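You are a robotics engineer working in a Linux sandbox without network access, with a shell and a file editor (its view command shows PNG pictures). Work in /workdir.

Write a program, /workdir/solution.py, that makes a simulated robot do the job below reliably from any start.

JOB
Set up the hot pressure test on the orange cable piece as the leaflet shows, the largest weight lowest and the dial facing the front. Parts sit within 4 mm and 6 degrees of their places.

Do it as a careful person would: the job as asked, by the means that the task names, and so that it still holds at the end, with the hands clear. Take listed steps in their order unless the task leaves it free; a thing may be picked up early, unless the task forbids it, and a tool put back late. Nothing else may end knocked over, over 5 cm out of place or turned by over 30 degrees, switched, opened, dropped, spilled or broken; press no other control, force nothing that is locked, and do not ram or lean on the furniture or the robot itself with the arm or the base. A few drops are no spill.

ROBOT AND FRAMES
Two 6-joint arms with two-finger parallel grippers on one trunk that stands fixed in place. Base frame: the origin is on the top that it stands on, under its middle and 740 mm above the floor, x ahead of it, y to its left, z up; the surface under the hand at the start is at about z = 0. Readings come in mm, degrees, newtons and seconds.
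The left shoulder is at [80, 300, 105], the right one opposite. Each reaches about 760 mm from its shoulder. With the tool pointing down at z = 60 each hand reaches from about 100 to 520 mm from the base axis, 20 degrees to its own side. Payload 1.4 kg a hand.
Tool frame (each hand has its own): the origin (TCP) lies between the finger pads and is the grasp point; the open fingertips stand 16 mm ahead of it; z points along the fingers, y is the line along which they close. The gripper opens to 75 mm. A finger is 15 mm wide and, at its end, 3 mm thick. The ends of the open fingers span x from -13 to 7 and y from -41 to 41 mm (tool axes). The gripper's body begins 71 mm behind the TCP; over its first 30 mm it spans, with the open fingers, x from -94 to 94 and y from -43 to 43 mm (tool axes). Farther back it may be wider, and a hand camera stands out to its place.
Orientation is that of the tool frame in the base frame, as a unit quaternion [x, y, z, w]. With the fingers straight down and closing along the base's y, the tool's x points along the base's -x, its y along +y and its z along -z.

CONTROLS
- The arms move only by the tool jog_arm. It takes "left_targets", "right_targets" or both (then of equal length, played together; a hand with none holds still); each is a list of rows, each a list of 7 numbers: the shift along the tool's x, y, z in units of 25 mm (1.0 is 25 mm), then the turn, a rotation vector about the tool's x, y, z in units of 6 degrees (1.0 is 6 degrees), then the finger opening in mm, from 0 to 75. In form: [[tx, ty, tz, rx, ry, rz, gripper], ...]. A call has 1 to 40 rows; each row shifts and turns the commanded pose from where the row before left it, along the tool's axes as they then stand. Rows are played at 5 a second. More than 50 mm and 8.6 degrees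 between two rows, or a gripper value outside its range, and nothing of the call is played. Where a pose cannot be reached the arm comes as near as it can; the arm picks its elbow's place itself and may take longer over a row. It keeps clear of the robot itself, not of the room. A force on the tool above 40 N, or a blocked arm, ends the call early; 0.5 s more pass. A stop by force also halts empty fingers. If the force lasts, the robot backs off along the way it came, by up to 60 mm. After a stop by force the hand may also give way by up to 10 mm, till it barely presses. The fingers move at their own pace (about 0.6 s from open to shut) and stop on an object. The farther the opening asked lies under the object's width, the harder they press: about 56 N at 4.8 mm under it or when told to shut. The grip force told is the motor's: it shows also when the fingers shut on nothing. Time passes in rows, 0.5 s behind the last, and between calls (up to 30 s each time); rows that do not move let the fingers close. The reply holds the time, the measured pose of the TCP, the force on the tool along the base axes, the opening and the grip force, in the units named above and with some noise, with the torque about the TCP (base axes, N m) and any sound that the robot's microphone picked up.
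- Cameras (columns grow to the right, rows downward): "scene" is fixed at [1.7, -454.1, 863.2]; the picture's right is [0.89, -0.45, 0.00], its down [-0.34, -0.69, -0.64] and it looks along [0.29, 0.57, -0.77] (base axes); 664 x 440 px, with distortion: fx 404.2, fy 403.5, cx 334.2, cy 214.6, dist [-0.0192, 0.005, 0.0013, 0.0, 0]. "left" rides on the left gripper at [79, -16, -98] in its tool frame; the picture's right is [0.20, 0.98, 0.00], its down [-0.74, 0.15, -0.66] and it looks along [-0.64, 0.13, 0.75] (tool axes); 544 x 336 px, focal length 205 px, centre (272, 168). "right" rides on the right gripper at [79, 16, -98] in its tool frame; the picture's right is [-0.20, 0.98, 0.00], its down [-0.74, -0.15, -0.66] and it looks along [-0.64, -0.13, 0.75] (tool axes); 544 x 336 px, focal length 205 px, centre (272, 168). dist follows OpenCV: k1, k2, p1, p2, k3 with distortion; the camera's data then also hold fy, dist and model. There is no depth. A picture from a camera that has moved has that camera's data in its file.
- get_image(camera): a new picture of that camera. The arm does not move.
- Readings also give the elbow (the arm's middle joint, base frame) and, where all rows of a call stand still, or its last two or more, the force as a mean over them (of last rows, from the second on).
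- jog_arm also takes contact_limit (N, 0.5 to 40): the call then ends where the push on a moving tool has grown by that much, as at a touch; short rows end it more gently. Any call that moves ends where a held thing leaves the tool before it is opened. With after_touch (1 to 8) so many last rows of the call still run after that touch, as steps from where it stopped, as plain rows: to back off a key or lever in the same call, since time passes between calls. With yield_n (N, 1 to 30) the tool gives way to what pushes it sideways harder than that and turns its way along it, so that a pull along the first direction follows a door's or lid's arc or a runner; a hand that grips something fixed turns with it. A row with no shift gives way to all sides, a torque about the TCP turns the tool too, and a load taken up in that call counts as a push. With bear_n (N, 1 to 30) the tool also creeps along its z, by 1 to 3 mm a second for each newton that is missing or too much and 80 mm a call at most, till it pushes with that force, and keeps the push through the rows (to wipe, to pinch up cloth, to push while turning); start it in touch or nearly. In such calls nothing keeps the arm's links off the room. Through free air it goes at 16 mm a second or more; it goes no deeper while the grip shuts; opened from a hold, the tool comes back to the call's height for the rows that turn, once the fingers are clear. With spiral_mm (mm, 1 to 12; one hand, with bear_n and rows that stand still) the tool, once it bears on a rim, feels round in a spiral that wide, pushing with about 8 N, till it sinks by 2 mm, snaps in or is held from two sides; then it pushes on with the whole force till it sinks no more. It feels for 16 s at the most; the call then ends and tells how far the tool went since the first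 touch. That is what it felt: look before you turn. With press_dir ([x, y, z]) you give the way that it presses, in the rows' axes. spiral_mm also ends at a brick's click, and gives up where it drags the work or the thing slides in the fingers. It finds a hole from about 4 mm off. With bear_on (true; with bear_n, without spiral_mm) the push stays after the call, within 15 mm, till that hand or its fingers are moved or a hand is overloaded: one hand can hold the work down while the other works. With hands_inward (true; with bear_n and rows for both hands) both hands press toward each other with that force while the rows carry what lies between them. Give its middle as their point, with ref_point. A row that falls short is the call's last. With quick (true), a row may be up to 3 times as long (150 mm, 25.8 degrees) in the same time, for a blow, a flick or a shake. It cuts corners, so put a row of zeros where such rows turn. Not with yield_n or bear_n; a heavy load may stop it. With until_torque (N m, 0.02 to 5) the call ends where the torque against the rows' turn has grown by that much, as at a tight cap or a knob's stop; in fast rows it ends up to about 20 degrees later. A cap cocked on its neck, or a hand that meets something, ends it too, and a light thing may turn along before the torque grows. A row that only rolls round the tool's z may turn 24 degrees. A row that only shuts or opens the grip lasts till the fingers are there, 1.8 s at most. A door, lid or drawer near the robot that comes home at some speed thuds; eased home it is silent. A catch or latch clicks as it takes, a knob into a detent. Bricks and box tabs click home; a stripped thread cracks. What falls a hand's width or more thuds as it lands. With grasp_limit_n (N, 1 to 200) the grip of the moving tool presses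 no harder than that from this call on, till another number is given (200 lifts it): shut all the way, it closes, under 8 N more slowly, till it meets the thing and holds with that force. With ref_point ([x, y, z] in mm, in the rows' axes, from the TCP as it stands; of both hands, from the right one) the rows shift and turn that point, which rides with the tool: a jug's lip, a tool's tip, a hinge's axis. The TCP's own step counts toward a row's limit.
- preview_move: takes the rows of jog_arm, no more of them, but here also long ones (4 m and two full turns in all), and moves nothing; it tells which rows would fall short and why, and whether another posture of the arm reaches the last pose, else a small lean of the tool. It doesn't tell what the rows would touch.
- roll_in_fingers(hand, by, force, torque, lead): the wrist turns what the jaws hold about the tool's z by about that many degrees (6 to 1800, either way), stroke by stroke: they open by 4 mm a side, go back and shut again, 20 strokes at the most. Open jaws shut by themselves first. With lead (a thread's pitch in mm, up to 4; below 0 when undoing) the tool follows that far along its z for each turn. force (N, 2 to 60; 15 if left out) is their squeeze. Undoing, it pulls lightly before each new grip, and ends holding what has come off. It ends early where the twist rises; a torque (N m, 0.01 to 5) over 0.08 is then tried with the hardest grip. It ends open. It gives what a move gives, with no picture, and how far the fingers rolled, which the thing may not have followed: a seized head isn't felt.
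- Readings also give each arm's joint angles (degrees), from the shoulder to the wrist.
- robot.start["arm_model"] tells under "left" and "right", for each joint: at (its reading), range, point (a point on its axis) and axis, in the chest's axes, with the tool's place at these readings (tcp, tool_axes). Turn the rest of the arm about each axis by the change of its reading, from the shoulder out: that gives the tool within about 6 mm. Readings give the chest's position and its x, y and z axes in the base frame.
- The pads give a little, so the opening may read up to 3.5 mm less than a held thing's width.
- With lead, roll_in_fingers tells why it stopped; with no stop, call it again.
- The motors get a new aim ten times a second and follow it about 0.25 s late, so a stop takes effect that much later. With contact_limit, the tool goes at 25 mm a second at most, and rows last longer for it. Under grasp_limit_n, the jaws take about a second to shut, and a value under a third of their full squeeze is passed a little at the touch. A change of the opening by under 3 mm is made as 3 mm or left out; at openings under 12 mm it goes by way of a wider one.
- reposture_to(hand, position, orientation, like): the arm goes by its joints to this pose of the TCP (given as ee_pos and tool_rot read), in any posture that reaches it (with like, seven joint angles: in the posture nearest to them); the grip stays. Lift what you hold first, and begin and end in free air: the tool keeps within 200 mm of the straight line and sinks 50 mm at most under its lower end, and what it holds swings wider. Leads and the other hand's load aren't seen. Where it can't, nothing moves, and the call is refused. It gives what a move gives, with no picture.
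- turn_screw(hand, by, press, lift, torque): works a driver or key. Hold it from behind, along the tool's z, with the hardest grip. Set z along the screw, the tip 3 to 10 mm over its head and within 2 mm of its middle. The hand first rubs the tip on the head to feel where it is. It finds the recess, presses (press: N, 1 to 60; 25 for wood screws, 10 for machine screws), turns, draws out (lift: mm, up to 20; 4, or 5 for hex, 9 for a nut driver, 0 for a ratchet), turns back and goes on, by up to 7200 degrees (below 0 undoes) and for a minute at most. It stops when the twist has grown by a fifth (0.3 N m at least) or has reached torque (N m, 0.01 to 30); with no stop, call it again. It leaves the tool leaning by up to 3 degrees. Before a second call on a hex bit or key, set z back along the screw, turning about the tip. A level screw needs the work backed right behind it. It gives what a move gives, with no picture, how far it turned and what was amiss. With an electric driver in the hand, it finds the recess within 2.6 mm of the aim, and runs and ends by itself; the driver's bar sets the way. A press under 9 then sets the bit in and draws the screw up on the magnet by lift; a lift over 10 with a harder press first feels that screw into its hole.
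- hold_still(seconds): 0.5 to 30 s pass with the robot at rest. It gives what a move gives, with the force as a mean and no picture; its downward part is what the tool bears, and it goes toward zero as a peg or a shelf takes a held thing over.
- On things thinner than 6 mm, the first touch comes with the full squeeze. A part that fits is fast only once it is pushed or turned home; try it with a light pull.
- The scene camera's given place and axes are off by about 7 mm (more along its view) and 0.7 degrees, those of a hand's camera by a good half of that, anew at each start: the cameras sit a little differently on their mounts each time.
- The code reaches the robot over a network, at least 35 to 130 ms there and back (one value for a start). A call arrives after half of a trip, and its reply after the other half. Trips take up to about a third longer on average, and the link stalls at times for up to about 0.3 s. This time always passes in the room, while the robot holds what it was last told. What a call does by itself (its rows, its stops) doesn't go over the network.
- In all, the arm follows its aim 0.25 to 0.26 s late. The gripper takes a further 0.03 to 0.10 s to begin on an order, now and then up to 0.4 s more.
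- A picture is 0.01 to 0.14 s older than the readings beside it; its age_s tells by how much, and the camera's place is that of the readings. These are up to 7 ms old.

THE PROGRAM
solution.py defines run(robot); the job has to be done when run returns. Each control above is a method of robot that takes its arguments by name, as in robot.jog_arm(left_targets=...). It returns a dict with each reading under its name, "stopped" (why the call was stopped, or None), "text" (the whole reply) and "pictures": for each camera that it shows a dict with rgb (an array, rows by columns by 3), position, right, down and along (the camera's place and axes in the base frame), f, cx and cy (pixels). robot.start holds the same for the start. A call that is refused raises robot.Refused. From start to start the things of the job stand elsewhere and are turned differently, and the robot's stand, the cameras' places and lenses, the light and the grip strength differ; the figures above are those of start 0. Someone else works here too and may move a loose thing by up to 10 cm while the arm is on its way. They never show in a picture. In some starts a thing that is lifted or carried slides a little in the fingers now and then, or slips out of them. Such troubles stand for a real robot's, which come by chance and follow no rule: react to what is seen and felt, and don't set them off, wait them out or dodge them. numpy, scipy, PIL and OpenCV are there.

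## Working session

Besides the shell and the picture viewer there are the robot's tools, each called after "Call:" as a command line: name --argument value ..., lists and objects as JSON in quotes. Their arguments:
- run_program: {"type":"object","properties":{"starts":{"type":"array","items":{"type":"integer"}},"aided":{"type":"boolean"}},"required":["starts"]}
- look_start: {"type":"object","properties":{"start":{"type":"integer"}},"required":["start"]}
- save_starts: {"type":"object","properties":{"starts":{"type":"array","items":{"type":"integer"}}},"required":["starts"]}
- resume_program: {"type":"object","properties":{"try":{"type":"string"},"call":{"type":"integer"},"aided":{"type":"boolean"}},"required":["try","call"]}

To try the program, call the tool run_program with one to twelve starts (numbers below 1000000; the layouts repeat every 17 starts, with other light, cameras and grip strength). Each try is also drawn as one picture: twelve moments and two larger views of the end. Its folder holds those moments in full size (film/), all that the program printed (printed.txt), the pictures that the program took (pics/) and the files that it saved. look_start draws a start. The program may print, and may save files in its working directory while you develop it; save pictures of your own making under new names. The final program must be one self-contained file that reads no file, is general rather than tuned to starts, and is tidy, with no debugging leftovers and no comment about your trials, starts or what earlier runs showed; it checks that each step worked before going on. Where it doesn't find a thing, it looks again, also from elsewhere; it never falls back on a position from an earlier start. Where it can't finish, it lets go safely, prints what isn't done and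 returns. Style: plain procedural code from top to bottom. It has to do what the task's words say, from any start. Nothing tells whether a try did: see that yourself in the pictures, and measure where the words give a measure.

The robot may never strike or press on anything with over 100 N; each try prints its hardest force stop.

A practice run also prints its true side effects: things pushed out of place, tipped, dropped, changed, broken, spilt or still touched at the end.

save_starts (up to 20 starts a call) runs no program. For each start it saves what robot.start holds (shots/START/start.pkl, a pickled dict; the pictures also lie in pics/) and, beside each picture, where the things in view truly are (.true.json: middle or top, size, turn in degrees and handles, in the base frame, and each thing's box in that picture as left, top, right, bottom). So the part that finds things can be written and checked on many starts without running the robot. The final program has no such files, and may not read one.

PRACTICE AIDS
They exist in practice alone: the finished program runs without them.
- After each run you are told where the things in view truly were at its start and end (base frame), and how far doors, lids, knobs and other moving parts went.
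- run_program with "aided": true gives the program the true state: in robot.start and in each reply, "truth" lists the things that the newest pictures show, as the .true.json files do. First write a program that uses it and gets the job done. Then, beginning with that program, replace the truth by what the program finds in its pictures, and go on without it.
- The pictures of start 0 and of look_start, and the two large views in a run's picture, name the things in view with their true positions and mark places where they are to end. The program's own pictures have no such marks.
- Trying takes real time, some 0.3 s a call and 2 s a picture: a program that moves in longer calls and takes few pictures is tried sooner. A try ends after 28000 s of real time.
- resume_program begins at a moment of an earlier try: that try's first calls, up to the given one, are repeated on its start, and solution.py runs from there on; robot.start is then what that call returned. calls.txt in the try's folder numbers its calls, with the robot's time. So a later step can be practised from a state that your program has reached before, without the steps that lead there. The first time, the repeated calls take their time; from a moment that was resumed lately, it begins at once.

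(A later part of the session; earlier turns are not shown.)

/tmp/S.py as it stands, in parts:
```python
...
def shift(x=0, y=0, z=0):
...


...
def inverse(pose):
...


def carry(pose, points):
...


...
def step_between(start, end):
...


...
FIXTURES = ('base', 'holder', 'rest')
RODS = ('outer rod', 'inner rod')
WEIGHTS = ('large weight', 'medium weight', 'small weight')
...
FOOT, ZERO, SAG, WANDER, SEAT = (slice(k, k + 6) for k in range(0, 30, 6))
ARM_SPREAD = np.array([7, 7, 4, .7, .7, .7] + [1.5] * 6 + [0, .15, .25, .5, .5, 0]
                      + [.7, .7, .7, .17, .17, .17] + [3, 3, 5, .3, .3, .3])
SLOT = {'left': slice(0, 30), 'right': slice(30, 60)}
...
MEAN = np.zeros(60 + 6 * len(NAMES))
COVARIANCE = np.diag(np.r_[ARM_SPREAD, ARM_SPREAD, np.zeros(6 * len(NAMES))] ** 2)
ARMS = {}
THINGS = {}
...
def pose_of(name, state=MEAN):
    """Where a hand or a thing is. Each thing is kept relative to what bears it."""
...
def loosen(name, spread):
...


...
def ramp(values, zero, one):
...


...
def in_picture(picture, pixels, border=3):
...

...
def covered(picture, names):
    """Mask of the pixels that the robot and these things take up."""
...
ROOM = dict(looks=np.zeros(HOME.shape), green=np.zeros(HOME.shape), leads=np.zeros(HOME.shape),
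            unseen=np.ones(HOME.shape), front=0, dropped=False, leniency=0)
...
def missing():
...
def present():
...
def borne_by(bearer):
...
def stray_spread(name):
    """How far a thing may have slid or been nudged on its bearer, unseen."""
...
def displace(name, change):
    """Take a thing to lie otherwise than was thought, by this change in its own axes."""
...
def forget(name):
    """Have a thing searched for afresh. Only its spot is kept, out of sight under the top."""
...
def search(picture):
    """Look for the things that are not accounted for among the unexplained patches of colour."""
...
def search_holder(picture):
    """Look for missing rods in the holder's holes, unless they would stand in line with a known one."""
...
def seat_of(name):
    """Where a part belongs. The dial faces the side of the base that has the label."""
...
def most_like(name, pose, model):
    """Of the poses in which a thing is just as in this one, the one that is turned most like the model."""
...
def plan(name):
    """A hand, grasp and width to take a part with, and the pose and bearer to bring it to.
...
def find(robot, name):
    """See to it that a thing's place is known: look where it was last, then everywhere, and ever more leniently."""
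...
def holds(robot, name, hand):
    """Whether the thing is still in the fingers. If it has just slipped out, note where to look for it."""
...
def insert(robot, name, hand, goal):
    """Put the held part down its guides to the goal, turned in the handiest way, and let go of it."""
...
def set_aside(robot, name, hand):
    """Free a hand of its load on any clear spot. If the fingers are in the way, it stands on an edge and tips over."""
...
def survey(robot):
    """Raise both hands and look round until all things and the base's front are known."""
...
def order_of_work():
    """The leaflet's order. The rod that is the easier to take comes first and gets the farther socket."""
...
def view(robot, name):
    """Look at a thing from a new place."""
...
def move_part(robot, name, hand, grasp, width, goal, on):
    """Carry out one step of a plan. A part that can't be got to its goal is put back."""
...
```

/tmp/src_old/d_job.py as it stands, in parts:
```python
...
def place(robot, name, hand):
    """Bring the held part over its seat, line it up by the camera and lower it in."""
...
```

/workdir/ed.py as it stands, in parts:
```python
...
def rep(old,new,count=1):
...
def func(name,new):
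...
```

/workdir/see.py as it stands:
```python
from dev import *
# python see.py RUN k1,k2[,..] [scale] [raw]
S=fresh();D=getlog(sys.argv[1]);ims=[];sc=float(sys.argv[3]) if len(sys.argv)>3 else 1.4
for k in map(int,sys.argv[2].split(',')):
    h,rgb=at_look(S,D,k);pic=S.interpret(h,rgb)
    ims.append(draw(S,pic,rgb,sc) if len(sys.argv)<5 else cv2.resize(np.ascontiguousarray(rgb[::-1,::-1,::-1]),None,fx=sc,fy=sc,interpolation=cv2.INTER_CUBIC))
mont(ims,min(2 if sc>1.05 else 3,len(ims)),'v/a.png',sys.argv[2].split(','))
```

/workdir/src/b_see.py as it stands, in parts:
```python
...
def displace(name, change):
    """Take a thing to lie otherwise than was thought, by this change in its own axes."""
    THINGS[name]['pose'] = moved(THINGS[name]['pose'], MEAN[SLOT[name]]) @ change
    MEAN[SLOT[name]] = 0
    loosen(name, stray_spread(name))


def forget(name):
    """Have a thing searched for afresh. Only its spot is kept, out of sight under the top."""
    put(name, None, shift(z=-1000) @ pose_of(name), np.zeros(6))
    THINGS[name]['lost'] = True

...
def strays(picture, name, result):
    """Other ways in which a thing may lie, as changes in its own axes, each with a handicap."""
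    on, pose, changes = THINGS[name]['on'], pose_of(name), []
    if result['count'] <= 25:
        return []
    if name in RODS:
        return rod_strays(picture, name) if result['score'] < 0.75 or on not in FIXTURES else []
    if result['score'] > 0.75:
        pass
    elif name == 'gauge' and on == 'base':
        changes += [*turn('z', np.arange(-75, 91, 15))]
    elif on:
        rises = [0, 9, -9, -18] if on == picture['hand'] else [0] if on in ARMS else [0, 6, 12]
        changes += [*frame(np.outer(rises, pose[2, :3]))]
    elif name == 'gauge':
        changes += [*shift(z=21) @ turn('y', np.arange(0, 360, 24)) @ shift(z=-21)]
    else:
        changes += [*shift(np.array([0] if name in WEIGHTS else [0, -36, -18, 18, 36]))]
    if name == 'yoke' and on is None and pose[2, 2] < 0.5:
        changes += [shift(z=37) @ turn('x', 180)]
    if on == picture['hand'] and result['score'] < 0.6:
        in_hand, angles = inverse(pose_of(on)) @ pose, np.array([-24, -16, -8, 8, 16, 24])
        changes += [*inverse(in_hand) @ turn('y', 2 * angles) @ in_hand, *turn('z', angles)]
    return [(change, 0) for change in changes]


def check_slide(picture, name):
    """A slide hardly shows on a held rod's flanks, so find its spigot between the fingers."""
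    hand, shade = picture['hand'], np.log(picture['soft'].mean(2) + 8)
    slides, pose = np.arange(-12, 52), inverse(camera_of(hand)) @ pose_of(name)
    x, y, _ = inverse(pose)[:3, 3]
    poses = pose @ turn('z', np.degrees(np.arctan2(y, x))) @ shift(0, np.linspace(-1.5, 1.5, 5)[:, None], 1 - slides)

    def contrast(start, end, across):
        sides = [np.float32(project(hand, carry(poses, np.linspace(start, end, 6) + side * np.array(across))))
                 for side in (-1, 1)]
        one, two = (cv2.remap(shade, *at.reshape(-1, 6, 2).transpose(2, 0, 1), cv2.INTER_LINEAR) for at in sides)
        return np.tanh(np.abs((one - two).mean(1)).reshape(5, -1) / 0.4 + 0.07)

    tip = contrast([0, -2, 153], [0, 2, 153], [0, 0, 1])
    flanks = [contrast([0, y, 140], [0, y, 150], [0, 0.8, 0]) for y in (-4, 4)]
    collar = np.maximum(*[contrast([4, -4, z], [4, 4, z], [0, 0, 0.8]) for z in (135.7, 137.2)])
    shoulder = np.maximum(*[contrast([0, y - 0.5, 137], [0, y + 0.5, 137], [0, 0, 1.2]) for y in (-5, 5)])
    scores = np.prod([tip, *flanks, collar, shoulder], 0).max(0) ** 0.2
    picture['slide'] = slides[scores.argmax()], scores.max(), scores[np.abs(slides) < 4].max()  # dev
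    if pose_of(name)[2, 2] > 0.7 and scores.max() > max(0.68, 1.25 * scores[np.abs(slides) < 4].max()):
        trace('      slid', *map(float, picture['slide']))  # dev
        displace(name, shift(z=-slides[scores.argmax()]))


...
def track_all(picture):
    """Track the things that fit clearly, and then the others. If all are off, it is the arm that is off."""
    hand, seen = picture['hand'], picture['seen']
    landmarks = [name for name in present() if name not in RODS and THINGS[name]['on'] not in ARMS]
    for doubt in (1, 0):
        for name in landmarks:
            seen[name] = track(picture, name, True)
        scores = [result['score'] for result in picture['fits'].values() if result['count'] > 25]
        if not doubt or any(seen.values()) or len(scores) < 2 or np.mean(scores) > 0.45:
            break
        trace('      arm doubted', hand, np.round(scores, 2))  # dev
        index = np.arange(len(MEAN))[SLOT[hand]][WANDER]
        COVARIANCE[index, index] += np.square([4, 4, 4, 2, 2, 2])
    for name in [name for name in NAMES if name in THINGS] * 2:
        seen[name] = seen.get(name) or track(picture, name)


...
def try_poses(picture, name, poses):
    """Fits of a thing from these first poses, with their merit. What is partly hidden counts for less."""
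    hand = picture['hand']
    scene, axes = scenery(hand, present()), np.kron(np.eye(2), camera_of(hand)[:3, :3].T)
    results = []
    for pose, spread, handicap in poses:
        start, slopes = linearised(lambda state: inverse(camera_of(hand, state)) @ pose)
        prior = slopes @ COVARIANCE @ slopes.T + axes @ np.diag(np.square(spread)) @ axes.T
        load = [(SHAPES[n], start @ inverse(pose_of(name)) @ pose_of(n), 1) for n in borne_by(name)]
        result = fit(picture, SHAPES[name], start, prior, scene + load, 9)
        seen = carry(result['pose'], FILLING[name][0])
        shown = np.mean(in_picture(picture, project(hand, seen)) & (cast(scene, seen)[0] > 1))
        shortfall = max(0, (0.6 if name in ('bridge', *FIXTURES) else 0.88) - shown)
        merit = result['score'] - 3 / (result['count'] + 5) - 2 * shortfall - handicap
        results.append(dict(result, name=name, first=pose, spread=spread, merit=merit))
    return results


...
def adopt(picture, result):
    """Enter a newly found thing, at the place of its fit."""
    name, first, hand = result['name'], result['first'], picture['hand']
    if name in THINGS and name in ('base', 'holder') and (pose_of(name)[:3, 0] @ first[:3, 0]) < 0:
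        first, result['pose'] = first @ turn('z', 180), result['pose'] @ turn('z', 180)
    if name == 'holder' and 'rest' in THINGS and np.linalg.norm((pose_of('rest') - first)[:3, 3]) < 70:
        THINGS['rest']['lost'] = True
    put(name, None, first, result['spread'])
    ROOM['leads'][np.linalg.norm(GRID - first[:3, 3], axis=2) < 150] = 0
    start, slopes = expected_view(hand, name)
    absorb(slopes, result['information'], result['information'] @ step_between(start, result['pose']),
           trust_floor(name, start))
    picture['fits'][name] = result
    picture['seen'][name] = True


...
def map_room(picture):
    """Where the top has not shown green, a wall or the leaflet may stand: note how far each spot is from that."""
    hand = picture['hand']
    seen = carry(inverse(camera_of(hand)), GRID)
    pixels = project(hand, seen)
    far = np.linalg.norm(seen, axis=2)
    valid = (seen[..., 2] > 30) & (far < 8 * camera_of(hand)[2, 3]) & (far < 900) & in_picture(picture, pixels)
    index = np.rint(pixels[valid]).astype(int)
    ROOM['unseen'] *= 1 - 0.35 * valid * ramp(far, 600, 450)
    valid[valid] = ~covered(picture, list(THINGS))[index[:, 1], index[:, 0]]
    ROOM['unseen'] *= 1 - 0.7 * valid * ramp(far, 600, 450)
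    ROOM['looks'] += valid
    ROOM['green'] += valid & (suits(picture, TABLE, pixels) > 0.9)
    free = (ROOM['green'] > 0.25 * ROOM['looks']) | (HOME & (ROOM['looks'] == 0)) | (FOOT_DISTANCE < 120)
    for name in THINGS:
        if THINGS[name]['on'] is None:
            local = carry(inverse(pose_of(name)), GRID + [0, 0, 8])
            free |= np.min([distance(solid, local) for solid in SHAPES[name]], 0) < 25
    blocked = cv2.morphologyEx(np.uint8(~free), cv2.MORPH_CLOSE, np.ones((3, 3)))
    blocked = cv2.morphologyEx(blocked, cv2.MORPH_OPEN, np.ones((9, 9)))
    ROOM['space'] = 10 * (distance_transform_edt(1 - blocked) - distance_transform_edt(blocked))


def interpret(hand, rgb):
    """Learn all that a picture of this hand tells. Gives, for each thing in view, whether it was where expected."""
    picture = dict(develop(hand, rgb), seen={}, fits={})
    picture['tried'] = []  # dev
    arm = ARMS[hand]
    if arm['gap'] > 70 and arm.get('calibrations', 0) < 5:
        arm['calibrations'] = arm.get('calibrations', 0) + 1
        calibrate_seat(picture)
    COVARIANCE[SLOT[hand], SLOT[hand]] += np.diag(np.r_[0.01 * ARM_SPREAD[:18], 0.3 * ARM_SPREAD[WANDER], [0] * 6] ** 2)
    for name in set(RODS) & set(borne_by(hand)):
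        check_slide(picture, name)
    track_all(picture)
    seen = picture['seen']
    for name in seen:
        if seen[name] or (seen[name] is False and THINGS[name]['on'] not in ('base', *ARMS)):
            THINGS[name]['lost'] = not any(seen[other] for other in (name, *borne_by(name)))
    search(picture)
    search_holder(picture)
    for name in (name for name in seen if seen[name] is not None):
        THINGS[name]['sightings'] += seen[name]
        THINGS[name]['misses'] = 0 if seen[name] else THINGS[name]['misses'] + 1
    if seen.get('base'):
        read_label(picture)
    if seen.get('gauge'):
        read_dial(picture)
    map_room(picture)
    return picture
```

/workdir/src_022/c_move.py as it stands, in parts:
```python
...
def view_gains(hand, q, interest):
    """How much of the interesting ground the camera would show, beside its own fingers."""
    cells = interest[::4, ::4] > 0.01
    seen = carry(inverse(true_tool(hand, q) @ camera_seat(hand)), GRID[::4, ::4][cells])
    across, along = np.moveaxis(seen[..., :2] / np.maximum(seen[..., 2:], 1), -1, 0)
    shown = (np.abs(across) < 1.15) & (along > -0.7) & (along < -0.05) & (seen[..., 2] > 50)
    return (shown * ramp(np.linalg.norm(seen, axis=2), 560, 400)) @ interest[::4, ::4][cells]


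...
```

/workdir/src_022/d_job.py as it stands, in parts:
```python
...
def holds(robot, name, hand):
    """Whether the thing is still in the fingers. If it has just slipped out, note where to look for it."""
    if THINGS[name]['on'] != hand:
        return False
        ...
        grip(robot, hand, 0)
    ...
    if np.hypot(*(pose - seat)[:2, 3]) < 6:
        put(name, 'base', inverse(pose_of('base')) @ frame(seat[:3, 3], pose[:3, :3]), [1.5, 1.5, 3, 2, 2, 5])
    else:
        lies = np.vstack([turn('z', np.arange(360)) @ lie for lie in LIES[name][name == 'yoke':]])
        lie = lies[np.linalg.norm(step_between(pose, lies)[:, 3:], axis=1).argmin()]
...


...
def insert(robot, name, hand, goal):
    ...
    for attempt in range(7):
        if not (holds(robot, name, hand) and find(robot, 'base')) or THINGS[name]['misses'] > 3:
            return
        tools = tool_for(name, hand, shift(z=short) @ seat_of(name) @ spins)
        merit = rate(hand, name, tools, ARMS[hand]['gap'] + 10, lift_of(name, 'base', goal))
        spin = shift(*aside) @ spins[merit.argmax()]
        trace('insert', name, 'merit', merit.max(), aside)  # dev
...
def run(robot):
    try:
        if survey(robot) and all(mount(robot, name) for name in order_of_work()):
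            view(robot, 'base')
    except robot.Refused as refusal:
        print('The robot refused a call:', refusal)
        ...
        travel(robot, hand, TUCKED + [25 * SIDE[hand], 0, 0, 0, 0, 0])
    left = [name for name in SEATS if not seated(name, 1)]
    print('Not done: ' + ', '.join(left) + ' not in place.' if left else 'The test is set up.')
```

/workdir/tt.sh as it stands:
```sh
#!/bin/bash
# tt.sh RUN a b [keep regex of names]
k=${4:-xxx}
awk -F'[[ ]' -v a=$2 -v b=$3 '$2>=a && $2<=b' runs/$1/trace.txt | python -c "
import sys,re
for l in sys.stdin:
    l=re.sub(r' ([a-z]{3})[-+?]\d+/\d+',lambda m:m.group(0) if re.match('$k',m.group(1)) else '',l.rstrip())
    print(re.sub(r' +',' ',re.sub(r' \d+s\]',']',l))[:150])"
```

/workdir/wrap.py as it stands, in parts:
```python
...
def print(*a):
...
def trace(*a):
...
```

```bash
cd /workdir; export OMP_NUM_THREADS=1; sed -n 1,34p runs/022_start81/trace.txt | cut -c1-190; python see.py 022_start81 0,1,2,3,4,5,6,7,8 0.85
```

```text
[0 1s]    look 0 l res+99/137
[0 3s]    look 1 r res?0/27 cab+66/93
[2 4s]    look 2 l res+92/58
[4 5s]    look 3 r res?3/36 cab+92/64
[6 7s]       gauge flipped 0.06 17.1
[6 7s]    look 4 r res+66/67 bas+92/182 gau+70/133
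[8 10s]    look 5 r bas+89/121 res-33/112 gau+68/126 hol+95/106 bri+92/113 lar+90/29 out+84/63 inn+84/65
[10 11s]       strayed rest [-36.   0.   0.] 19.52 11.56 0.65
[10 11s]    look 6 r hol+95/66 bri+84/100 res+65/25 out+67/68 inn+70/67
[12 12s]    look 7 l 
[14 13s]    look 8 r bri+94/141 lar+69/27
[18 14s]       strayed gauge [0. 0. 0.] 54.88 21.87 0.9
[18 15s]    look 9 l lar+72/28 gau+90/61
[20 17s]    look 10 r cab+92/46 lar+83/52 sma+81/38
[22 18s]    look 11 r bas+73/208 res?10/20 bri+98/16 sma+81/22 gau+70/89 yok+93/170
[25 20s]    look 12 l 
[27 21s]    look 13 r 
[29 22s]    look 14 r 
[31 22s]    look 15 r 
[35 23s]       strayed base [0. 0. 0.] 28.17 -21.97 0.66
[35 24s]    look 16 l bas+66/57 cab+68/44 yok+71/123 lar+96/25 sma+90/23 gau+77/152
[37 25s]    look 17 l bas+86/224 bri+98/140 yok+71/98 lar+92/23 sma+63/17 gau+82/108
[41 26s]       strayed rest [36.  0.  0.] 38.03 23.65 0.93
[41 28s]    look 18 r bas+67/217 hol+99/53 res+93/36 bri+87/17 cab+74/61 yok+82/152 lar+98/47 sma+95/31 gau?42/147 inn+82/30
[43 28s]    look 19 l 
[45 29s]    look 20 r 
[47 30s]    look 21 l hol?0/18 res+91/28 out-0/44
[49 31s]    look 22 r lar+75/53
[51 32s]    look 23 r bas+88/311 hol+96/93 res+91/23 cab+80/54 yok+72/75 sma+98/19 out+79/20 inn+91/44
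[54 33s]    look 24 r 
[56 34s]    look 25 l 
[58 36s]    look 26 r bas+73/201 hol+98/36 res+82/49 bri+92/106 gau+64/139
[60 36s]    look 27 r cab+98/26
[62 37s]       strayed rest [36.  0.  0.] 40.28 18.3 0.93
```

View /workdir/v/a.png

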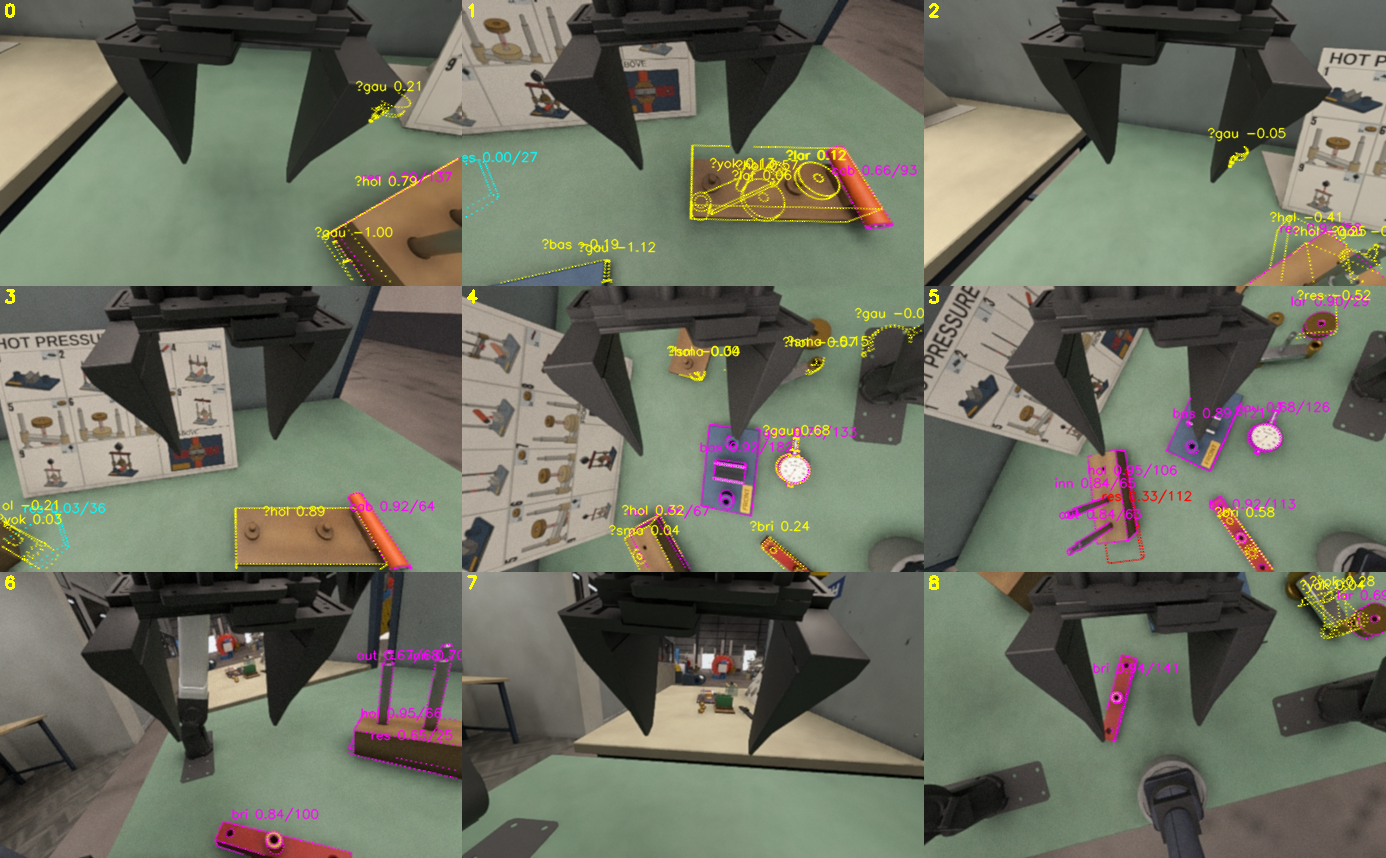

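```bash
cd /workdir; awk '/plan small/{p=1} p{print} /seated\? small/{if(p)exit}' runs/022_start85/trace.txt > /tmp/x; python - <<'EOF'
import re
for l in open('/tmp/x'):
    l=re.sub(r' ([a-z]{3})[-+?]\d+/\d+',lambda m:m.group(0) if re.match('sma|yok',m.group(1)) else '',l.rstrip())
    print(re.sub(r' +',' ',re.sub(r' \d+s\]',']',l))[:120])
EOF
```

```text
[249] plan small weight right 32 base lean 19.89
[253] look 78 r yok+81/16 sma+99/56
[253] pick small weight off [ 0. 0.1 0. -0. -0. -0.1] to go [-25.5 -7.7 -70.2 -0.8 0.1 0.2]
[256] look 79 r sma+67/85
[256] pick small weight off [ 0.1 0.1 0. -0. -0. -0.1] to go [ 0.2 -0.1 0.9 0. 0.1 -0.1]
[257] gap 30.8 32
[259] strayed small weight [-6.9 -7. 1.4] 16.02 6.2 0.74
[259] look 80 r sma+74/46
[259] insert small weight merit 21.28 [0. 0.]
[262] look 81 r yok+91/66 sma+95/20
[262] over [ 0.1 -2.4 24.4 -0.3 0.6 -0.2]
[264] look 82 r yok+90/86 sma+97/15
[264] over [ 0.6 -1.7 8.6 -0.1 0.1 -0.2]
[266] lag [0.9 1.1 5. ] [-1.3 1.4 1.8]
[267] lag [ 4.1 2.3 18.7] [-2.2 1. 6. ]
[268] look 83 r yok+83/114 sma+87/18
[268] down [ 2.1 1.6 18.6 1. -3.6 -0.4] [-2.2 1. 6. ]
[269] lag [ 3. 2.8 19.8] [-3.1 -2.2 4.6]
[270] look 84 r yok+84/118 sma+92/19
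[270] down [ 2.1 1.5 19.1 1. -3.7 -0.1] [-3.1 -2.2 4.6]
[270] PRINT The small weight did not go in.
[272] look 85 r yok+92/61 sma+98/20
[272] insert small weight merit 16.16 [ 0.4 -1.4]
[275] look 86 r yok+93/64 sma+92/21
[275] over [ 0.6 -1.3 27.8 0.4 -0.2 -0.3]
[277] look 87 r yok+87/85 sma+92/15
[277] over [ 0.3 -1. 11.6 -0.1 -0. -0.1]
[280] lag [1.4 2.3 5.8] [-0.2 1.1 2.5]
[281] lag [2.9 4. 5.5] [-1.4 -0.7 2.9]
[282] lag [3.5 3.8 5.2] [-0.7 -0.7 4.7]
[282] PRINT The small weight did not go in.
[284] look 88 r yok+96/67 sma+98/21
[284] insert small weight merit 16.14 [ 1. -1.2]
[287] look 89 r yok+87/71 sma+89/21
[287] over [ 0.2 -1.8 25.1 0. -0.3 -0.2]
[289] look 90 r yok+90/86 sma+94/15
[289] over [ 0.4 -0.7 10.2 0.3 -0.2 -0.2]
[293] lag [1.2 2.7 5. ] [-1. 2.7 2. ]
[294] lag [3.1 3.5 4.8] [-1. 2.6 3.7]
[295] lag [ 3.4 4.1 19. ] [-3. -1.3 5.6]
[296] look 91 r yok+85/116 sma+90/17
[296] down [ 2.5 3. 18.7 1.8 -3.1 -0. ] [-3. -1.3 5.6]
[297] lag [ 2.7 3.9 19.7] [-2. 0.8 5.4]
[298] look 92 r yok+84/119 sma+93/17
[298] down [ 2.3 2.8 19.1 1.8 -3.2 -0.1] [-2. 0.8 5.4]
[298] PRINT The small weight did not go in.
[300] look 93 r yok+95/57 sma+98/19
[300] insert small weight merit 14.03 [ 1.2 -1.8]
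[303] look 94 r yok+91/65 sma+85/21
[303] over [ 0.2 -1.3 24.5 0.2 0.3 -0.1]
[305] look 95 r yok+90/87 sma+93/15
[305] over [ 0.5 -1.4 10.7 0.2 0.1 -0.1]
[311] lag [2.3 3.5 5.3] [-0.7 1.5 1.6]
[312] lag [3. 3.3 5.1] [-0.4 2.1 4.3]
[313] lag [4.1 3.3 4.7] [-1.9 2.1 5. ]
[314] lag [ 4.2 3.6 18.7] [-1.5 -1. 4.9]
[315] look 96 r yok+86/117 sma+86/19
[315] down [ 2.8 2.8 18.6 1.3 -3.7 -0.2] [-1.5 -1. 4.9]
[316] lag [ 3.2 3.9 19.6] [-2.9 1.4 5.1]
[317] look 97 r yok+86/114 sma+94/21
[317] down [ 2.4 2.7 19. 1.1 -3.9 -0.2] [-2.9 1.4 5.1]
[317] PRINT The small weight did not go in.
[319] look 98 r yok+95/72 sma+93/19
[319] insert small weight merit 10.68 [ 1.1 -0.2]
[322] look 99 r yok+92/62 sma+78/19
[322] over [-0.4 -1.7 24.9 0. -0.2 -0. ]
[324] look 100 r yok+90/88 sma+85/17
[324] over [-0.2 -0.9 11.1 0.4 -0.1 0. ]
[329] lag [0.8 2.3 4.4] [ 0.1 -2.8 1. ]
[330] lag [ 2.1 3.2 18.2] [-3.2 -1. 5.3]
[331] look 101 r yok+83/122 sma+80/19
[331] down [ 1.4 2. 18.4 1.3 -2.8 -0.1] [-3.2 -1. 5.3]
[332] lag [ 1.9 3.4 18.8] [-3.1 0.2 4.9]
[333] look 102 r yok+82/122 sma+83/21
[333] down [ 1.6 2.3 18.4 1.4 -3. -0.1] [-3.1 0.2 4.9]
[333] PRINT The small weight did not go in.
[335] look 103 r yok+94/74 sma+98/20
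[335] insert small weight merit 6.82 [ 1.4 -1.4]
[338] look 104 r yok+90/65 sma+93/20
[338] over [ 0.5 -1.6 25.2 -0.3 -1.4 -0.2]
[340] look 105 r yok+91/93
[340] over [ 0.4 -1. 10.3 0.2 0.1 -0.2]
[345] lag [0. 1. 1.5] [-0.8 0.7 2.2]
[346] lag [0.5 1.4 2.8] [-0.6 0.2 0.4]
[347] lag [1.6 2.7 3. ] [-1. -1.5 1.4]
[348] lag [1.7 2.5 2.9] [-1. -0.6 2.9]
[349] lag [1.7 2.8 2.8] [-2. 0.2 3.9]
[350] look 106 r yok+78/159
[350] down [ 1.3 1.8 2. 1. -1.8 -0.1] [-2. 0.2 3.9]
[354] look 107 r yok+74/145 sma+76/18
[354] seated? small weight [ 1.1 1.2 0.6 1. -2. -0.1]
```

```bash
cd /workdir; export OMP_NUM_THREADS=1; python see.py 022_start85 79,80,82,83,106,107 1.25
```

```text
(no output)
```

View /workdir/v/a.png

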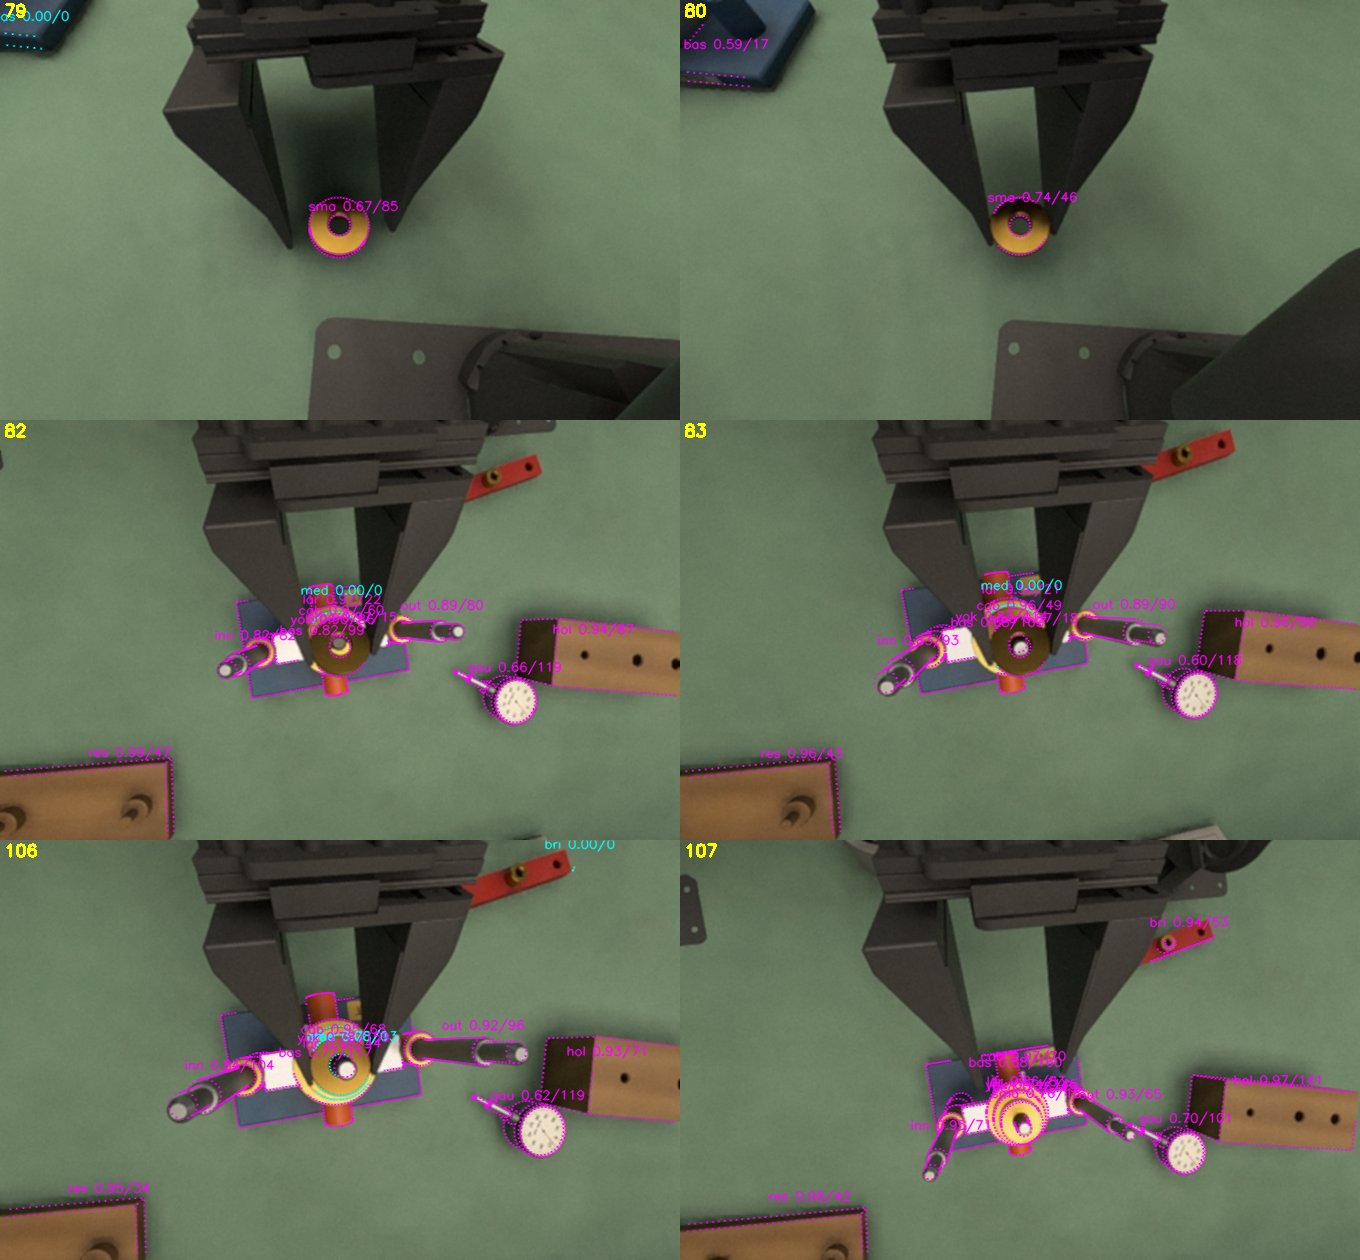

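```bash
cd /workdir; for r in runs/022_*; do echo == $r $(grep -h 'seated? cable' $r/trace.txt | sed 's/.*cable \[ *//' | awk '{print $1}' | tr '\n' ' '); grep -E 'strayed (lar|med|sma)|did not|slid' $r/trace.txt | cut -c1-90 | sed 's/  */ /g' | tr '\n' ';' | cut -c1-600; echo; done
```

```text
== runs/022_start80 -2. -2. -2.1

== runs/022_start81 -1.9 -1.9 -2.
[109 63s] strayed large weight [0. 0. 0.] 22.84 -16.51 0.85;[109 63s] strayed small weight [0. 0. 0.] 18.84 -9.33 0.98;[167 80s] PRINT The inner rod did not go in.;[173 84s] strayed large weight [0. 0. 0.] 24.2 -42.42 0.72;[173 84s] strayed small weight [0. 0. 0.] 19.78 -22.33 0.77;[180 87s] PRINT The inner rod did not go in.;[198 95s] PRINT The inner rod did not go in.;[215 103s] PRINT The inner rod did not go in.;[228 110s] PRINT The inner rod did not go in.;[445 183s] strayed large weight [-0. -0. 0.] 27.42 11.43 0.87;

== runs/022_start82 -0.2 -0.2 -0.4

== runs/022_start83 -1.9 -1.9 -2.9
[169 66s] PRINT The outer rod did not go in.;[236 90s] strayed medium weight [0. 0. 0.] 43.31 -12.77 0.88;

== runs/022_start84 -1.3 -1.3 -1.7
[142 57s] strayed small weight [0. 0. 0.] 20.99 -19.68 0.81;[218 73s] strayed medium weight [0. 0. 0.] 11.77 3.03 0.77;

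== runs/022_start85 0.9 0.9 1.1
[259 84s] strayed small weight [-6.9 -7. 1.4] 16.02 6.2 0.74;[270 90s] PRINT The small weight did not go in.;[282 93s] PRINT The small weight did not go in.;[298 98s] PRINT The small weight did not go in.;[317 105s] PRINT The small weight did not go in.;[333 110s] PRINT The small weight did not go in.;[389 126s] PRINT The bridge did not go in.;

== runs/022_start86 -0.9 -0.9 -1.2
[260 75s] strayed large weight [-0.1 -0. 6. ] 38.41 -6.49 0.99;

== runs/022_start87 -2.1 -0.5 -0.5 -0.7
[233 78s] strayed large weight [0. 0. 0.] 19.96 7.48 0.96;[248 83s] strayed medium weight [ 9. -5.2 1.8] 8.63 3.81 0.83;[248 84s] PRINT The medium weight did not go in.;[250 85s] strayed medium weight [ 0. -0. 0.] 23.79 -13.28 0.86;[265 93s] strayed medium weight [ 4.6 -2.7 0.2] 19.63 2.78 0.85;[265 93s] PRINT The medium weight did not go in.;

== runs/022_start88 -2.4 -0.8 -0.8 -1.5
[52 21s] PRINT The outer rod did not go in.;[405 172s] PRINT The gauge did not go in.;[433 193s] PRINT The gauge did not go in.;

== runs/022_start89 0.4 0.4 0.4
[350 73s] strayed large weight [ 0. -0. 6.] 32.26 10.35 0.84;[428 97s] PRINT The gauge did not go in.;[447 105s] PRINT The gauge did not go in.;

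== runs/022_start90 0.7 0.7 0.6

== runs/022_start91 -1.4 -1.4 -2.1
[53 23s] PRINT The outer rod did not go in.;[91 37s] PRINT The inner rod did not go in.;
```

```bash
cd /workdir; cat > e.py <<'EOF'
from ed import *
# spigot slide and doubtful seat after a slip
rep('''        loosen(name, stray_spread(name))
        ARMS[hand]['hold'] = ARMS[hand]['gap']
''','''        loosen(name, stray_spread(name))
        ARMS[hand]['hold'] = ARMS[hand]['gap']
        if name in RODS and 3.5 < ARMS[hand]['gap'] < 8.5:
            print(f'The {name} has slid down to its spigot.')
            tips = carry(inverse(pose_of(name)) @ pose_of(hand), [[-7, 0, 15], [6, 0, 15]])
            displace(name, shift(z=tips[:, 2].min() - 138))
''')
rep('''[1.5, 1.5, 3, 2, 2, 5])
''','''[1.5, 1.5, 3, 2, 2, 5])
        THINGS[name]['misses'] = 2
''')
rep('np.arange(-12, 52)','np.arange(-12, 58)')
# counting hits and misses
rep('''    for name in seen:
        if seen[name] or (seen[name] is False and THINGS[name]['on'] not in ('base', *ARMS)):
            THINGS[name]['lost'] = not any(seen[other] for other in (name, *borne_by(name)))
    search(picture)
    search_holder(picture)
    for name in (name for name in seen if seen[name] is not None):
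        THINGS[name]['sightings'] += seen[name]
        THINGS[name]['misses'] = 0 if seen[name] else THINGS[name]['misses'] + 1
''','''    count_misses(seen)
    search(picture)
    search_holder(picture)
    for name in seen:
        THINGS[name]['sightings'] += bool(seen[name])
''')
rep('''def interpret(hand, rgb):''','''def count_misses(seen):
    """Note which things are lost. What was missed several times has to be seen several times to count as found."""
    for name, thing in THINGS.items():
        if seen[name]:
            thing['misses'] = min(thing['misses'] // 2, 2) if thing['lost'] else 0
            thing['lost'] = thing['misses'] > 0
        elif seen[name] is False:
            thing['misses'] += 1
            if thing['on'] not in ('base', *ARMS):
                thing['lost'] = not any(seen[other] for other in borne_by(name))
            elif thing['on'] == 'base' and name in (*RODS, 'bridge') and thing['misses'] > 5:
                thing['lost'] = ROOM['dropped'] = True


def interpret(hand, rgb):''')
# views
rep('''    shown = (np.abs(across) < 1.15) & (along > -0.7) & (along < -0.05) & (seen[..., 2] > 50)
''','''    shown = ramp(np.abs(across), 1.25, 0.85) * ramp(along, -0.78, -0.52) * (along < -0.05) * (seen[..., 2] > 50)
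''')
rep('''    ROOM['unseen'] *= 1 - 0.35 * valid * ramp(far, 600, 450)
    valid[valid] = ~covered(picture, list(THINGS))[index[:, 1], index[:, 0]]
    ROOM['unseen'] *= 1 - 0.7 * valid * ramp(far, 600, 450)
''','''    plainly = ramp(far, 600, 450) * np.where(in_picture(picture, pixels, 30), 1, 0.4)
    ROOM['unseen'] *= 1 - 0.35 * valid * plainly
    valid[valid] = ~covered(picture, list(THINGS))[index[:, 1], index[:, 0]]
    ROOM['unseen'] *= 1 - 0.7 * valid * plainly
''')
# the rest
rep('''        shortfall = max(0, (0.6 if name in ('bridge', *FIXTURES) else 0.88) - shown)
''','''        shortfall = max(0, (0.6 if unmistakable else 0.88) - shown)
''')
rep('''    results = []
    for pose, spread, handicap in poses:''','''    unmistakable = name in ('bridge', 'base', 'holder') or (name == 'rest' and 'holder' in present())
    results = []
    for pose, spread, handicap in poses:''')
rep('''        THINGS['rest']['lost'] = True
''','''        forget('rest')
''')
rep('''        index = np.arange(len(MEAN))[SLOT[hand]][WANDER]
        COVARIANCE[index, index] += np.square([4, 4, 4, 2, 2, 2])
''','''        loosen(hand, np.r_[0.3 * ARM_SPREAD[:18], [4, 4, 4, 2, 2, 2], [0] * 6])
''')
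rep('''    COVARIANCE[SLOT[hand], SLOT[hand]] += np.diag(np.r_[0.01 * ARM_SPREAD[:18], 0.3 * ARM_SPREAD[WANDER], [0] * 6] ** 2)
''','''    loosen(hand, np.r_[0.01 * ARM_SPREAD[:18], 0.3 * ARM_SPREAD[WANDER], [0] * 6])
''')
rep('''    if result['count'] <= 25:
        return []''','''    if result['count'] <= 25 or (name in WEIGHTS and on in ARMS):
        return []''')
func('seated','''
def seated(name, lengthwise=1.6, askew=3):
    """Whether a part was seen in its place. Where guides hold it, they leave less play than the camera's error."""
    if name not in present() or THINGS[name]['on'] != 'base':
        return False
    off = step_between(most_like(name, seat_of(name), pose_of(name)), pose_of(name))
    trace('seated?', name, off)  # dev
    return (np.hypot(*off[:2]) < (lengthwise if name == 'cable' else 4.5) and off[2] < 4.5
            and np.hypot(*off[3:5]) < 6 and abs(off[5]) < askew)
''')
rep('seated(name, 1)]','seated(name, 4, 6)]')
rep('''        if not (holds(robot, name, hand) and find(robot, 'base')) or THINGS[name]['misses'] > 3:
            return
''','''        if not (holds(robot, name, hand) and find(robot, 'base')) or THINGS[name]['misses'] > 3:
            return
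        if set(borne_by('base')) & set(missing()):
            return
''')
func('mount','''
def mount(robot, name, earlier):
    """Get one part into its place, grasping it anew as often as that takes. The earlier ones have to be in theirs."""
    for attempt in range(20):
        hand = THINGS.get(name, {}).get('on')
        gone = [k for k, part in enumerate(earlier) if part in missing()]
        if attempt % 6 == 5 and name in present() and hand is None:
            forget(name)
        if hand in ARMS:
            THINGS[name]['misses'] = 0
            insert(robot, name, hand, seat_of(name))
            set_aside(robot, name, hand)
        elif gone:
            if not mount(robot, earlier[gone[0]], earlier[:gone[0]]):
                return False
        elif not (find(robot, 'base') and find(robot, name)) or seated(name):
            break
        elif step := plan(name):
            trace('plan', name, step[0], step[2], step[4], 'lean', np.degrees(np.arccos(-(pose_of(name) @ step[1])[2, 2])))  # dev
            move_part(robot, name, *step)
        else:
            view(robot, name)
    return seated(name)
''')
rep('''        if survey(robot) and all(mount(robot, name) for name in order_of_work()):
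            view(robot, 'base')
''','''        if survey(robot):
            order = order_of_work()
            if all(mount(robot, name, order[:k]) for k, name in enumerate(order)):
                view(robot, 'base')
''')
EOF
python e.py; cat resume.py; ls *.py | tr '\n' ' '; grep -n "'misses'" src/*.py | cut -c1-150
```

```text
# python resume.py RUN k snippet.py : solution.py that restores the state at look k and runs exp(robot)
from dev import *
import base64
D=getlog(sys.argv[1]);k=int(sys.argv[2]);n,h,b=D['states'][k]
src=''.join(open(f).read() for f in sorted(glob.glob('src/?_*.py')))+open('wrap.py').read()
src+=f'''
import base64, zlib
def _run(robot):
    d = pickle.loads(zlib.decompress(base64.b64decode({base64.b64encode(b)!r})))
    MEAN[:] = d['MEAN']; COVARIANCE[:] = d['COVARIANCE']; ARMS.update(d['ARMS']); THINGS.update(d['THINGS']); SOCKETS.update(d.get('SOCKETS', {{}}))
    ROOM.update({{a: (b.astype(float) if isinstance(b, np.ndarray) else b) for a, b in d['ROOM'].items()}})
    interpret({h!r}, robot.start['pictures'][{h!r}]['rgb'])
    exp(robot)
'''+open(sys.argv[3]).read()
open('solution.py','w').write(src);print('resume at call',n)
a.py b.py bundle.py calls.py cmd.py cmds.py crop.py dev.py dims.py drops.py e.py e1.py e2.py ed.py eng.py er.py fing.py fl.py fr.py hv.py lib0.py lib1.py models.py mont.py notes.py off.py pv.py pv2.py pv3.py q.py reg.py regs.py resume.py rp.py see.py sim.py slips.py solution.py sv.py t1.py t10.py t11.py t12.py t13.py t14.py t15.py t16.py t17.py t18.py t19.py t2.py t20.py t21.py t22.py t23.py t24.py t25.py t3.py t4.py t5.py t6.py t7.py t8.py t9.py v1.py wrap.py x1.py src/b_see.py:693:            thing['misses'] = min(thing['misses'] // 2, 2) if thing['lost'] else 0
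src/b_see.py:694:            thing['lost'] = thing['misses'] > 0
src/b_see.py:696:            thing['misses'] += 1
src/b_see.py:699:            elif thing['on'] == 'base' and name in (*RODS, 'bridge') and thing['misses'] > 5:
src/d_job.py:349:        THINGS[name]['misses'] = 2
src/d_job.py:396:        if 'base' not in present() or THINGS[name]['misses'] > 1 or np.hypot(*off[:2]) > 30 or off[2] < 0:
src/d_job.py:457:        if not (holds(robot, name, hand) and find(robot, 'base')) or THINGS[name]['misses'] > 3:
src/d_job.py:614:            THINGS[name]['misses'] = 0
```

```bash
cd /workdir; cat > x1.py <<'EOF'
def exp(robot):
    print(mount(robot, 'outer rod', ['inner rod']))
EOF
python resume.py 022_start88 18 x1.py
```

```text
resume at call 57
```

Call:
resume_program --try "022_start88" --call 57 --aided true

```text
start 88: the program ran to its end; ended at 526 s after 161 calls; force stops 0; side effects: none; picture: runs/023_start88/film.png
truly, at the start (base frame, mm): guide rod middle [408.0, 367.0, 83.0], turned -99.0 degrees; guide rod middle [400.0, 317.0, 83.0], turned -99.0 degrees; cable test piece middle [442.0, -343.0, 31.0], turned 6.0 degrees; load yoke middle [199.0, -310.0, 37.0], turned -89.0 degrees; large ring weight middle [333.0, -258.0, 6.0], turned -80.0 degrees; medium ring weight middle [404.0, -69.0, 5.0], turned -153.0 degrees; small ring weight middle [256.0, -198.0, 4.0], turned -99.0 degrees; gauge bridge middle [265.0, 325.0, 11.0], turned 22.0 degrees; dent gauge middle [463.0, 57.0, 10.0], turned 34.0 degrees; drilled plywood holder middle [398.0, 308.0, 24.0], turned -99.0 degrees; plywood yoke rest middle [433.0, -256.0, 17.0], turned -84.0 degrees; pressure rig base middle [300.0, 30.0, 22.0], turned -90.0 degrees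; leaflet middle [610.0, 13.0, 133.0], turned -89.0 degrees
truly, at the end (base frame, mm): guide rod middle [300.0, 85.0, 91.0], turned -75.0 degrees; guide rod middle [300.0, -25.0, 91.0], turned -150.0 degrees; cable test piece middle [442.0, -343.0, 31.0], turned 6.0 degrees; load yoke middle [199.0, -310.0, 37.0], turned -89.0 degrees; large ring weight middle [333.0, -258.0, 6.0], turned -80.0 degrees; medium ring weight middle [404.0, -69.0, 5.0], turned -153.0 degrees; small ring weight middle [256.0, -198.0, 4.0], turned -99.0 degrees; gauge bridge middle [265.0, 325.0, 11.0], turned 22.0 degrees; dent gauge middle [463.0, 57.0, 10.0], turned 34.0 degrees; pressure rig base middle [300.0, 30.0, 22.0], turned -90.0 degrees; leaflet middle [610.0, 13.0, 133.0], turned -89.0 degrees; plywood yoke rest middle [433.0, -256.0, 17.0], turned -84.0 degrees; drilled plywood holder middle [398.0, 308.0, 24.0], turned -99.0 degrees
The outer rod did not go in.
The outer rod did not go in.
The outer rod did not go in.
The outer rod did not go in.
True
```

```bash
cd /workdir; ./tt.sh 023_start88 0 170 'out|bas' | grep -v 'pick' | cut -c1-110
```

```text
[0] look 0 l bas+78/184 out-7/98
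[2] look 1 l bas+81/201 out-10/31
[5] look 2 r bas+58/203 out-7/49
[7] look 3 r bas+75/181 out-11/110
[10] look 4 l bas+84/170 out-29/65
[12] look 5 l bas+85/195
[14] look 6 l bas+59/90
[16] look 7 l
[18] look 8 r
[20] look 9 l bas+76/246 out-23/109
[22] look 10 r bas+90/18
[25] look 11 r
[28] look 12 l bas+91/62
[30] look 13 l
[32] look 14 l bas+84/176 out-16/74
[34] look 15 l bas+73/226 out-17/70
[37] look 16 r bas+63/136
[40] look 17 l bas+79/189 out?20/18
[42] look 18 l bas+79/253 out-5/73
[44] look 19 r
[47] look 20 r bas?55/19
[49] look 21 l bas+90/36
[51] look 22 r
[53] look 23 l bas+79/157 out?25/24
[56] look 24 l
[60] look 25 r bas+61/75 out-23/123
[62] look 26 r bas+77/181 out+82/56
[62] direct outer rod 161 88.79
[62] plan outer rod left 12 base lean 30.0
[66] strayed outer rod [ 0. 0. 153.] 42.32 -61.57 0.88
[66] look 27 l bas+77/300 out+88/82
[67] direct outer rod 161 59.74
[67] via 73.1 86.06 [ 63.7 -61.7 6. ]
[67] plan outer rod left 12 base lean 17.64
[70] look 28 l bas+78/297 out+78/71
[78] look 29 l bas+61/250 out+48/110
[80] gap 11.1 12
[82] look 30 l bas+68/247 out+85/85
[82] insert outer rod merit 14.2 [0. 0.]
[84] look 31 l out+83/87
[85] watch [ -80. -133.9 316.5] [-0. 0.9 -0.4]
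[86] look 32 r bas+78/185 out-28/39
[86] over [-0.1 2.4 16.3 1.5 -2.9 -0.4]
[91] look 33 r bas+79/184 out-17/34
[92] look 34 l out+80/86
[92] over [ 0.8 -0.1 7.6 0.3 -1.1 -0.2]
[96] lag [ 5.8 0. 13.7] [-4.6 1.9 6.6]
[96] PRINT The outer rod did not go in.
[98] look 35 l out+90/87
[98] insert outer rod merit 23.67 [-0. -1.5]
[101] look 36 l out+73/88
[102] watch [-117.4 -46.5 309.5] [ 0.6 0.6 -0.4]
[103] look 37 r bas+65/223 out?41/39
[103] over [-0.1 -0.1 25.5 -0.8 -0.4 0.8]
[105] look 38 r bas+64/225 out+47/49
[106] look 39 l bas+90/77 out+78/75
[106] over [-0.1 0.6 8.6 -0.9 -0. 0.6]
[109] lag [ 3.8 -6.5 14.4] [-1.4 1.9 5.8]
[109] PRINT The outer rod did not go in.
[111] look 40 l out+74/85
[111] insert outer rod merit 23.52 [-1.3 -0.7]
[114] look 41 l out+77/85
[115] watch [142.8 -48.1 272.6] [ 0.5 0.7 -0.4]
[116] look 42 r bas+75/242 out+73/23
[116] over [-1.9 2.5 25.3 2.5 1.2 -0.1]
[118] look 43 r bas+72/244 out+81/32
[119] look 44 l bas+84/49 out+79/79
[119] over [-0.3 -0.8 8.9 1. 0.9 0.1]
[122] lag [ 2.2 -6.9 13.4] [-3.4 3.3 4.8]
[122] PRINT The outer rod did not go in.
[124] look 45 l out+68/83
[124] insert outer rod merit 19.86 [-2.4 -0.1]
[127] look 46 l out+73/83
[128] watch [-20.2 -70.8 312.8] [ 0.7 0.6 -0.5]
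[129] look 47 r bas+74/244 out+59/71
[129] over [ 0.2 1.7 26.1 2.7 0.8 0. ]
[131] strayed outer rod [ 0. 0. -18.] 25.0 15.1 0.81
[131] look 48 r bas+71/243 out+81/64
[132] look 49 l out+72/86
[132] over [ 0.2 -0.9 -7.1 0.5 0.2 -0.3]
[132] PRINT The outer rod did not go in.
[134] look 50 l out+69/87
[134] insert outer rod merit 23.2 [-0.7 0.6]
[137] look 51 l out+83/85
[138] watch [111.5 -99.8 275.5] [-0.4 0.8 -0.5]
[139] look 52 r bas+81/162 out+70/47
[139] over [-0.1 1.7 24. 0.8 -1.2 -0.4]
[143] look 53 r bas+80/162 out+70/47
[144] look 54 l out+87/86
[144] over [ 1.7 0.1 9.2 0.3 -0.3 -0.5]
[151] lag [-0.3 -0.6 2. ] [-0.4 0.5 0.4]
[152] look 55 r bas+80/170 out+95/31
[152] entered [-0.2 -0.5 2. ]
[153] lag [-0.5 -1.5 2.5] [-1.1 0.6 0.8]
[154] lag [ 1.1 -0.8 2.6] [-2.9 0.8 3.1]
[155] lag [ 2.2 -1.2 2.4] [-3.5 0.7 3.4]
[156] look 56 r bas+78/164 out+96/24
[157] look 57 l out+88/74
[157] down [ 2.4 -0.9 1. 0.1 -0.7 0.7] [-3.5 0.7 3.4]
[161] strayed inner rod [0. 0. 0.] 46.89 37.16 0.77
[161] look 58 l out+67/120
[161] seated? outer rod [ 3. 0.9 0.6 0.8 -0.5 -0.3]
[161] seated? outer rod [ 3. 0.9 0.6 0.8 -0.5 -0.3]
[161] PRINT True
[161] end
```

```bash
cd /workdir; export OMP_NUM_THREADS=1; python see.py 023_start88 1,2,3,4,5,9,14,15,18 0.85
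```

```text
(no output)
```

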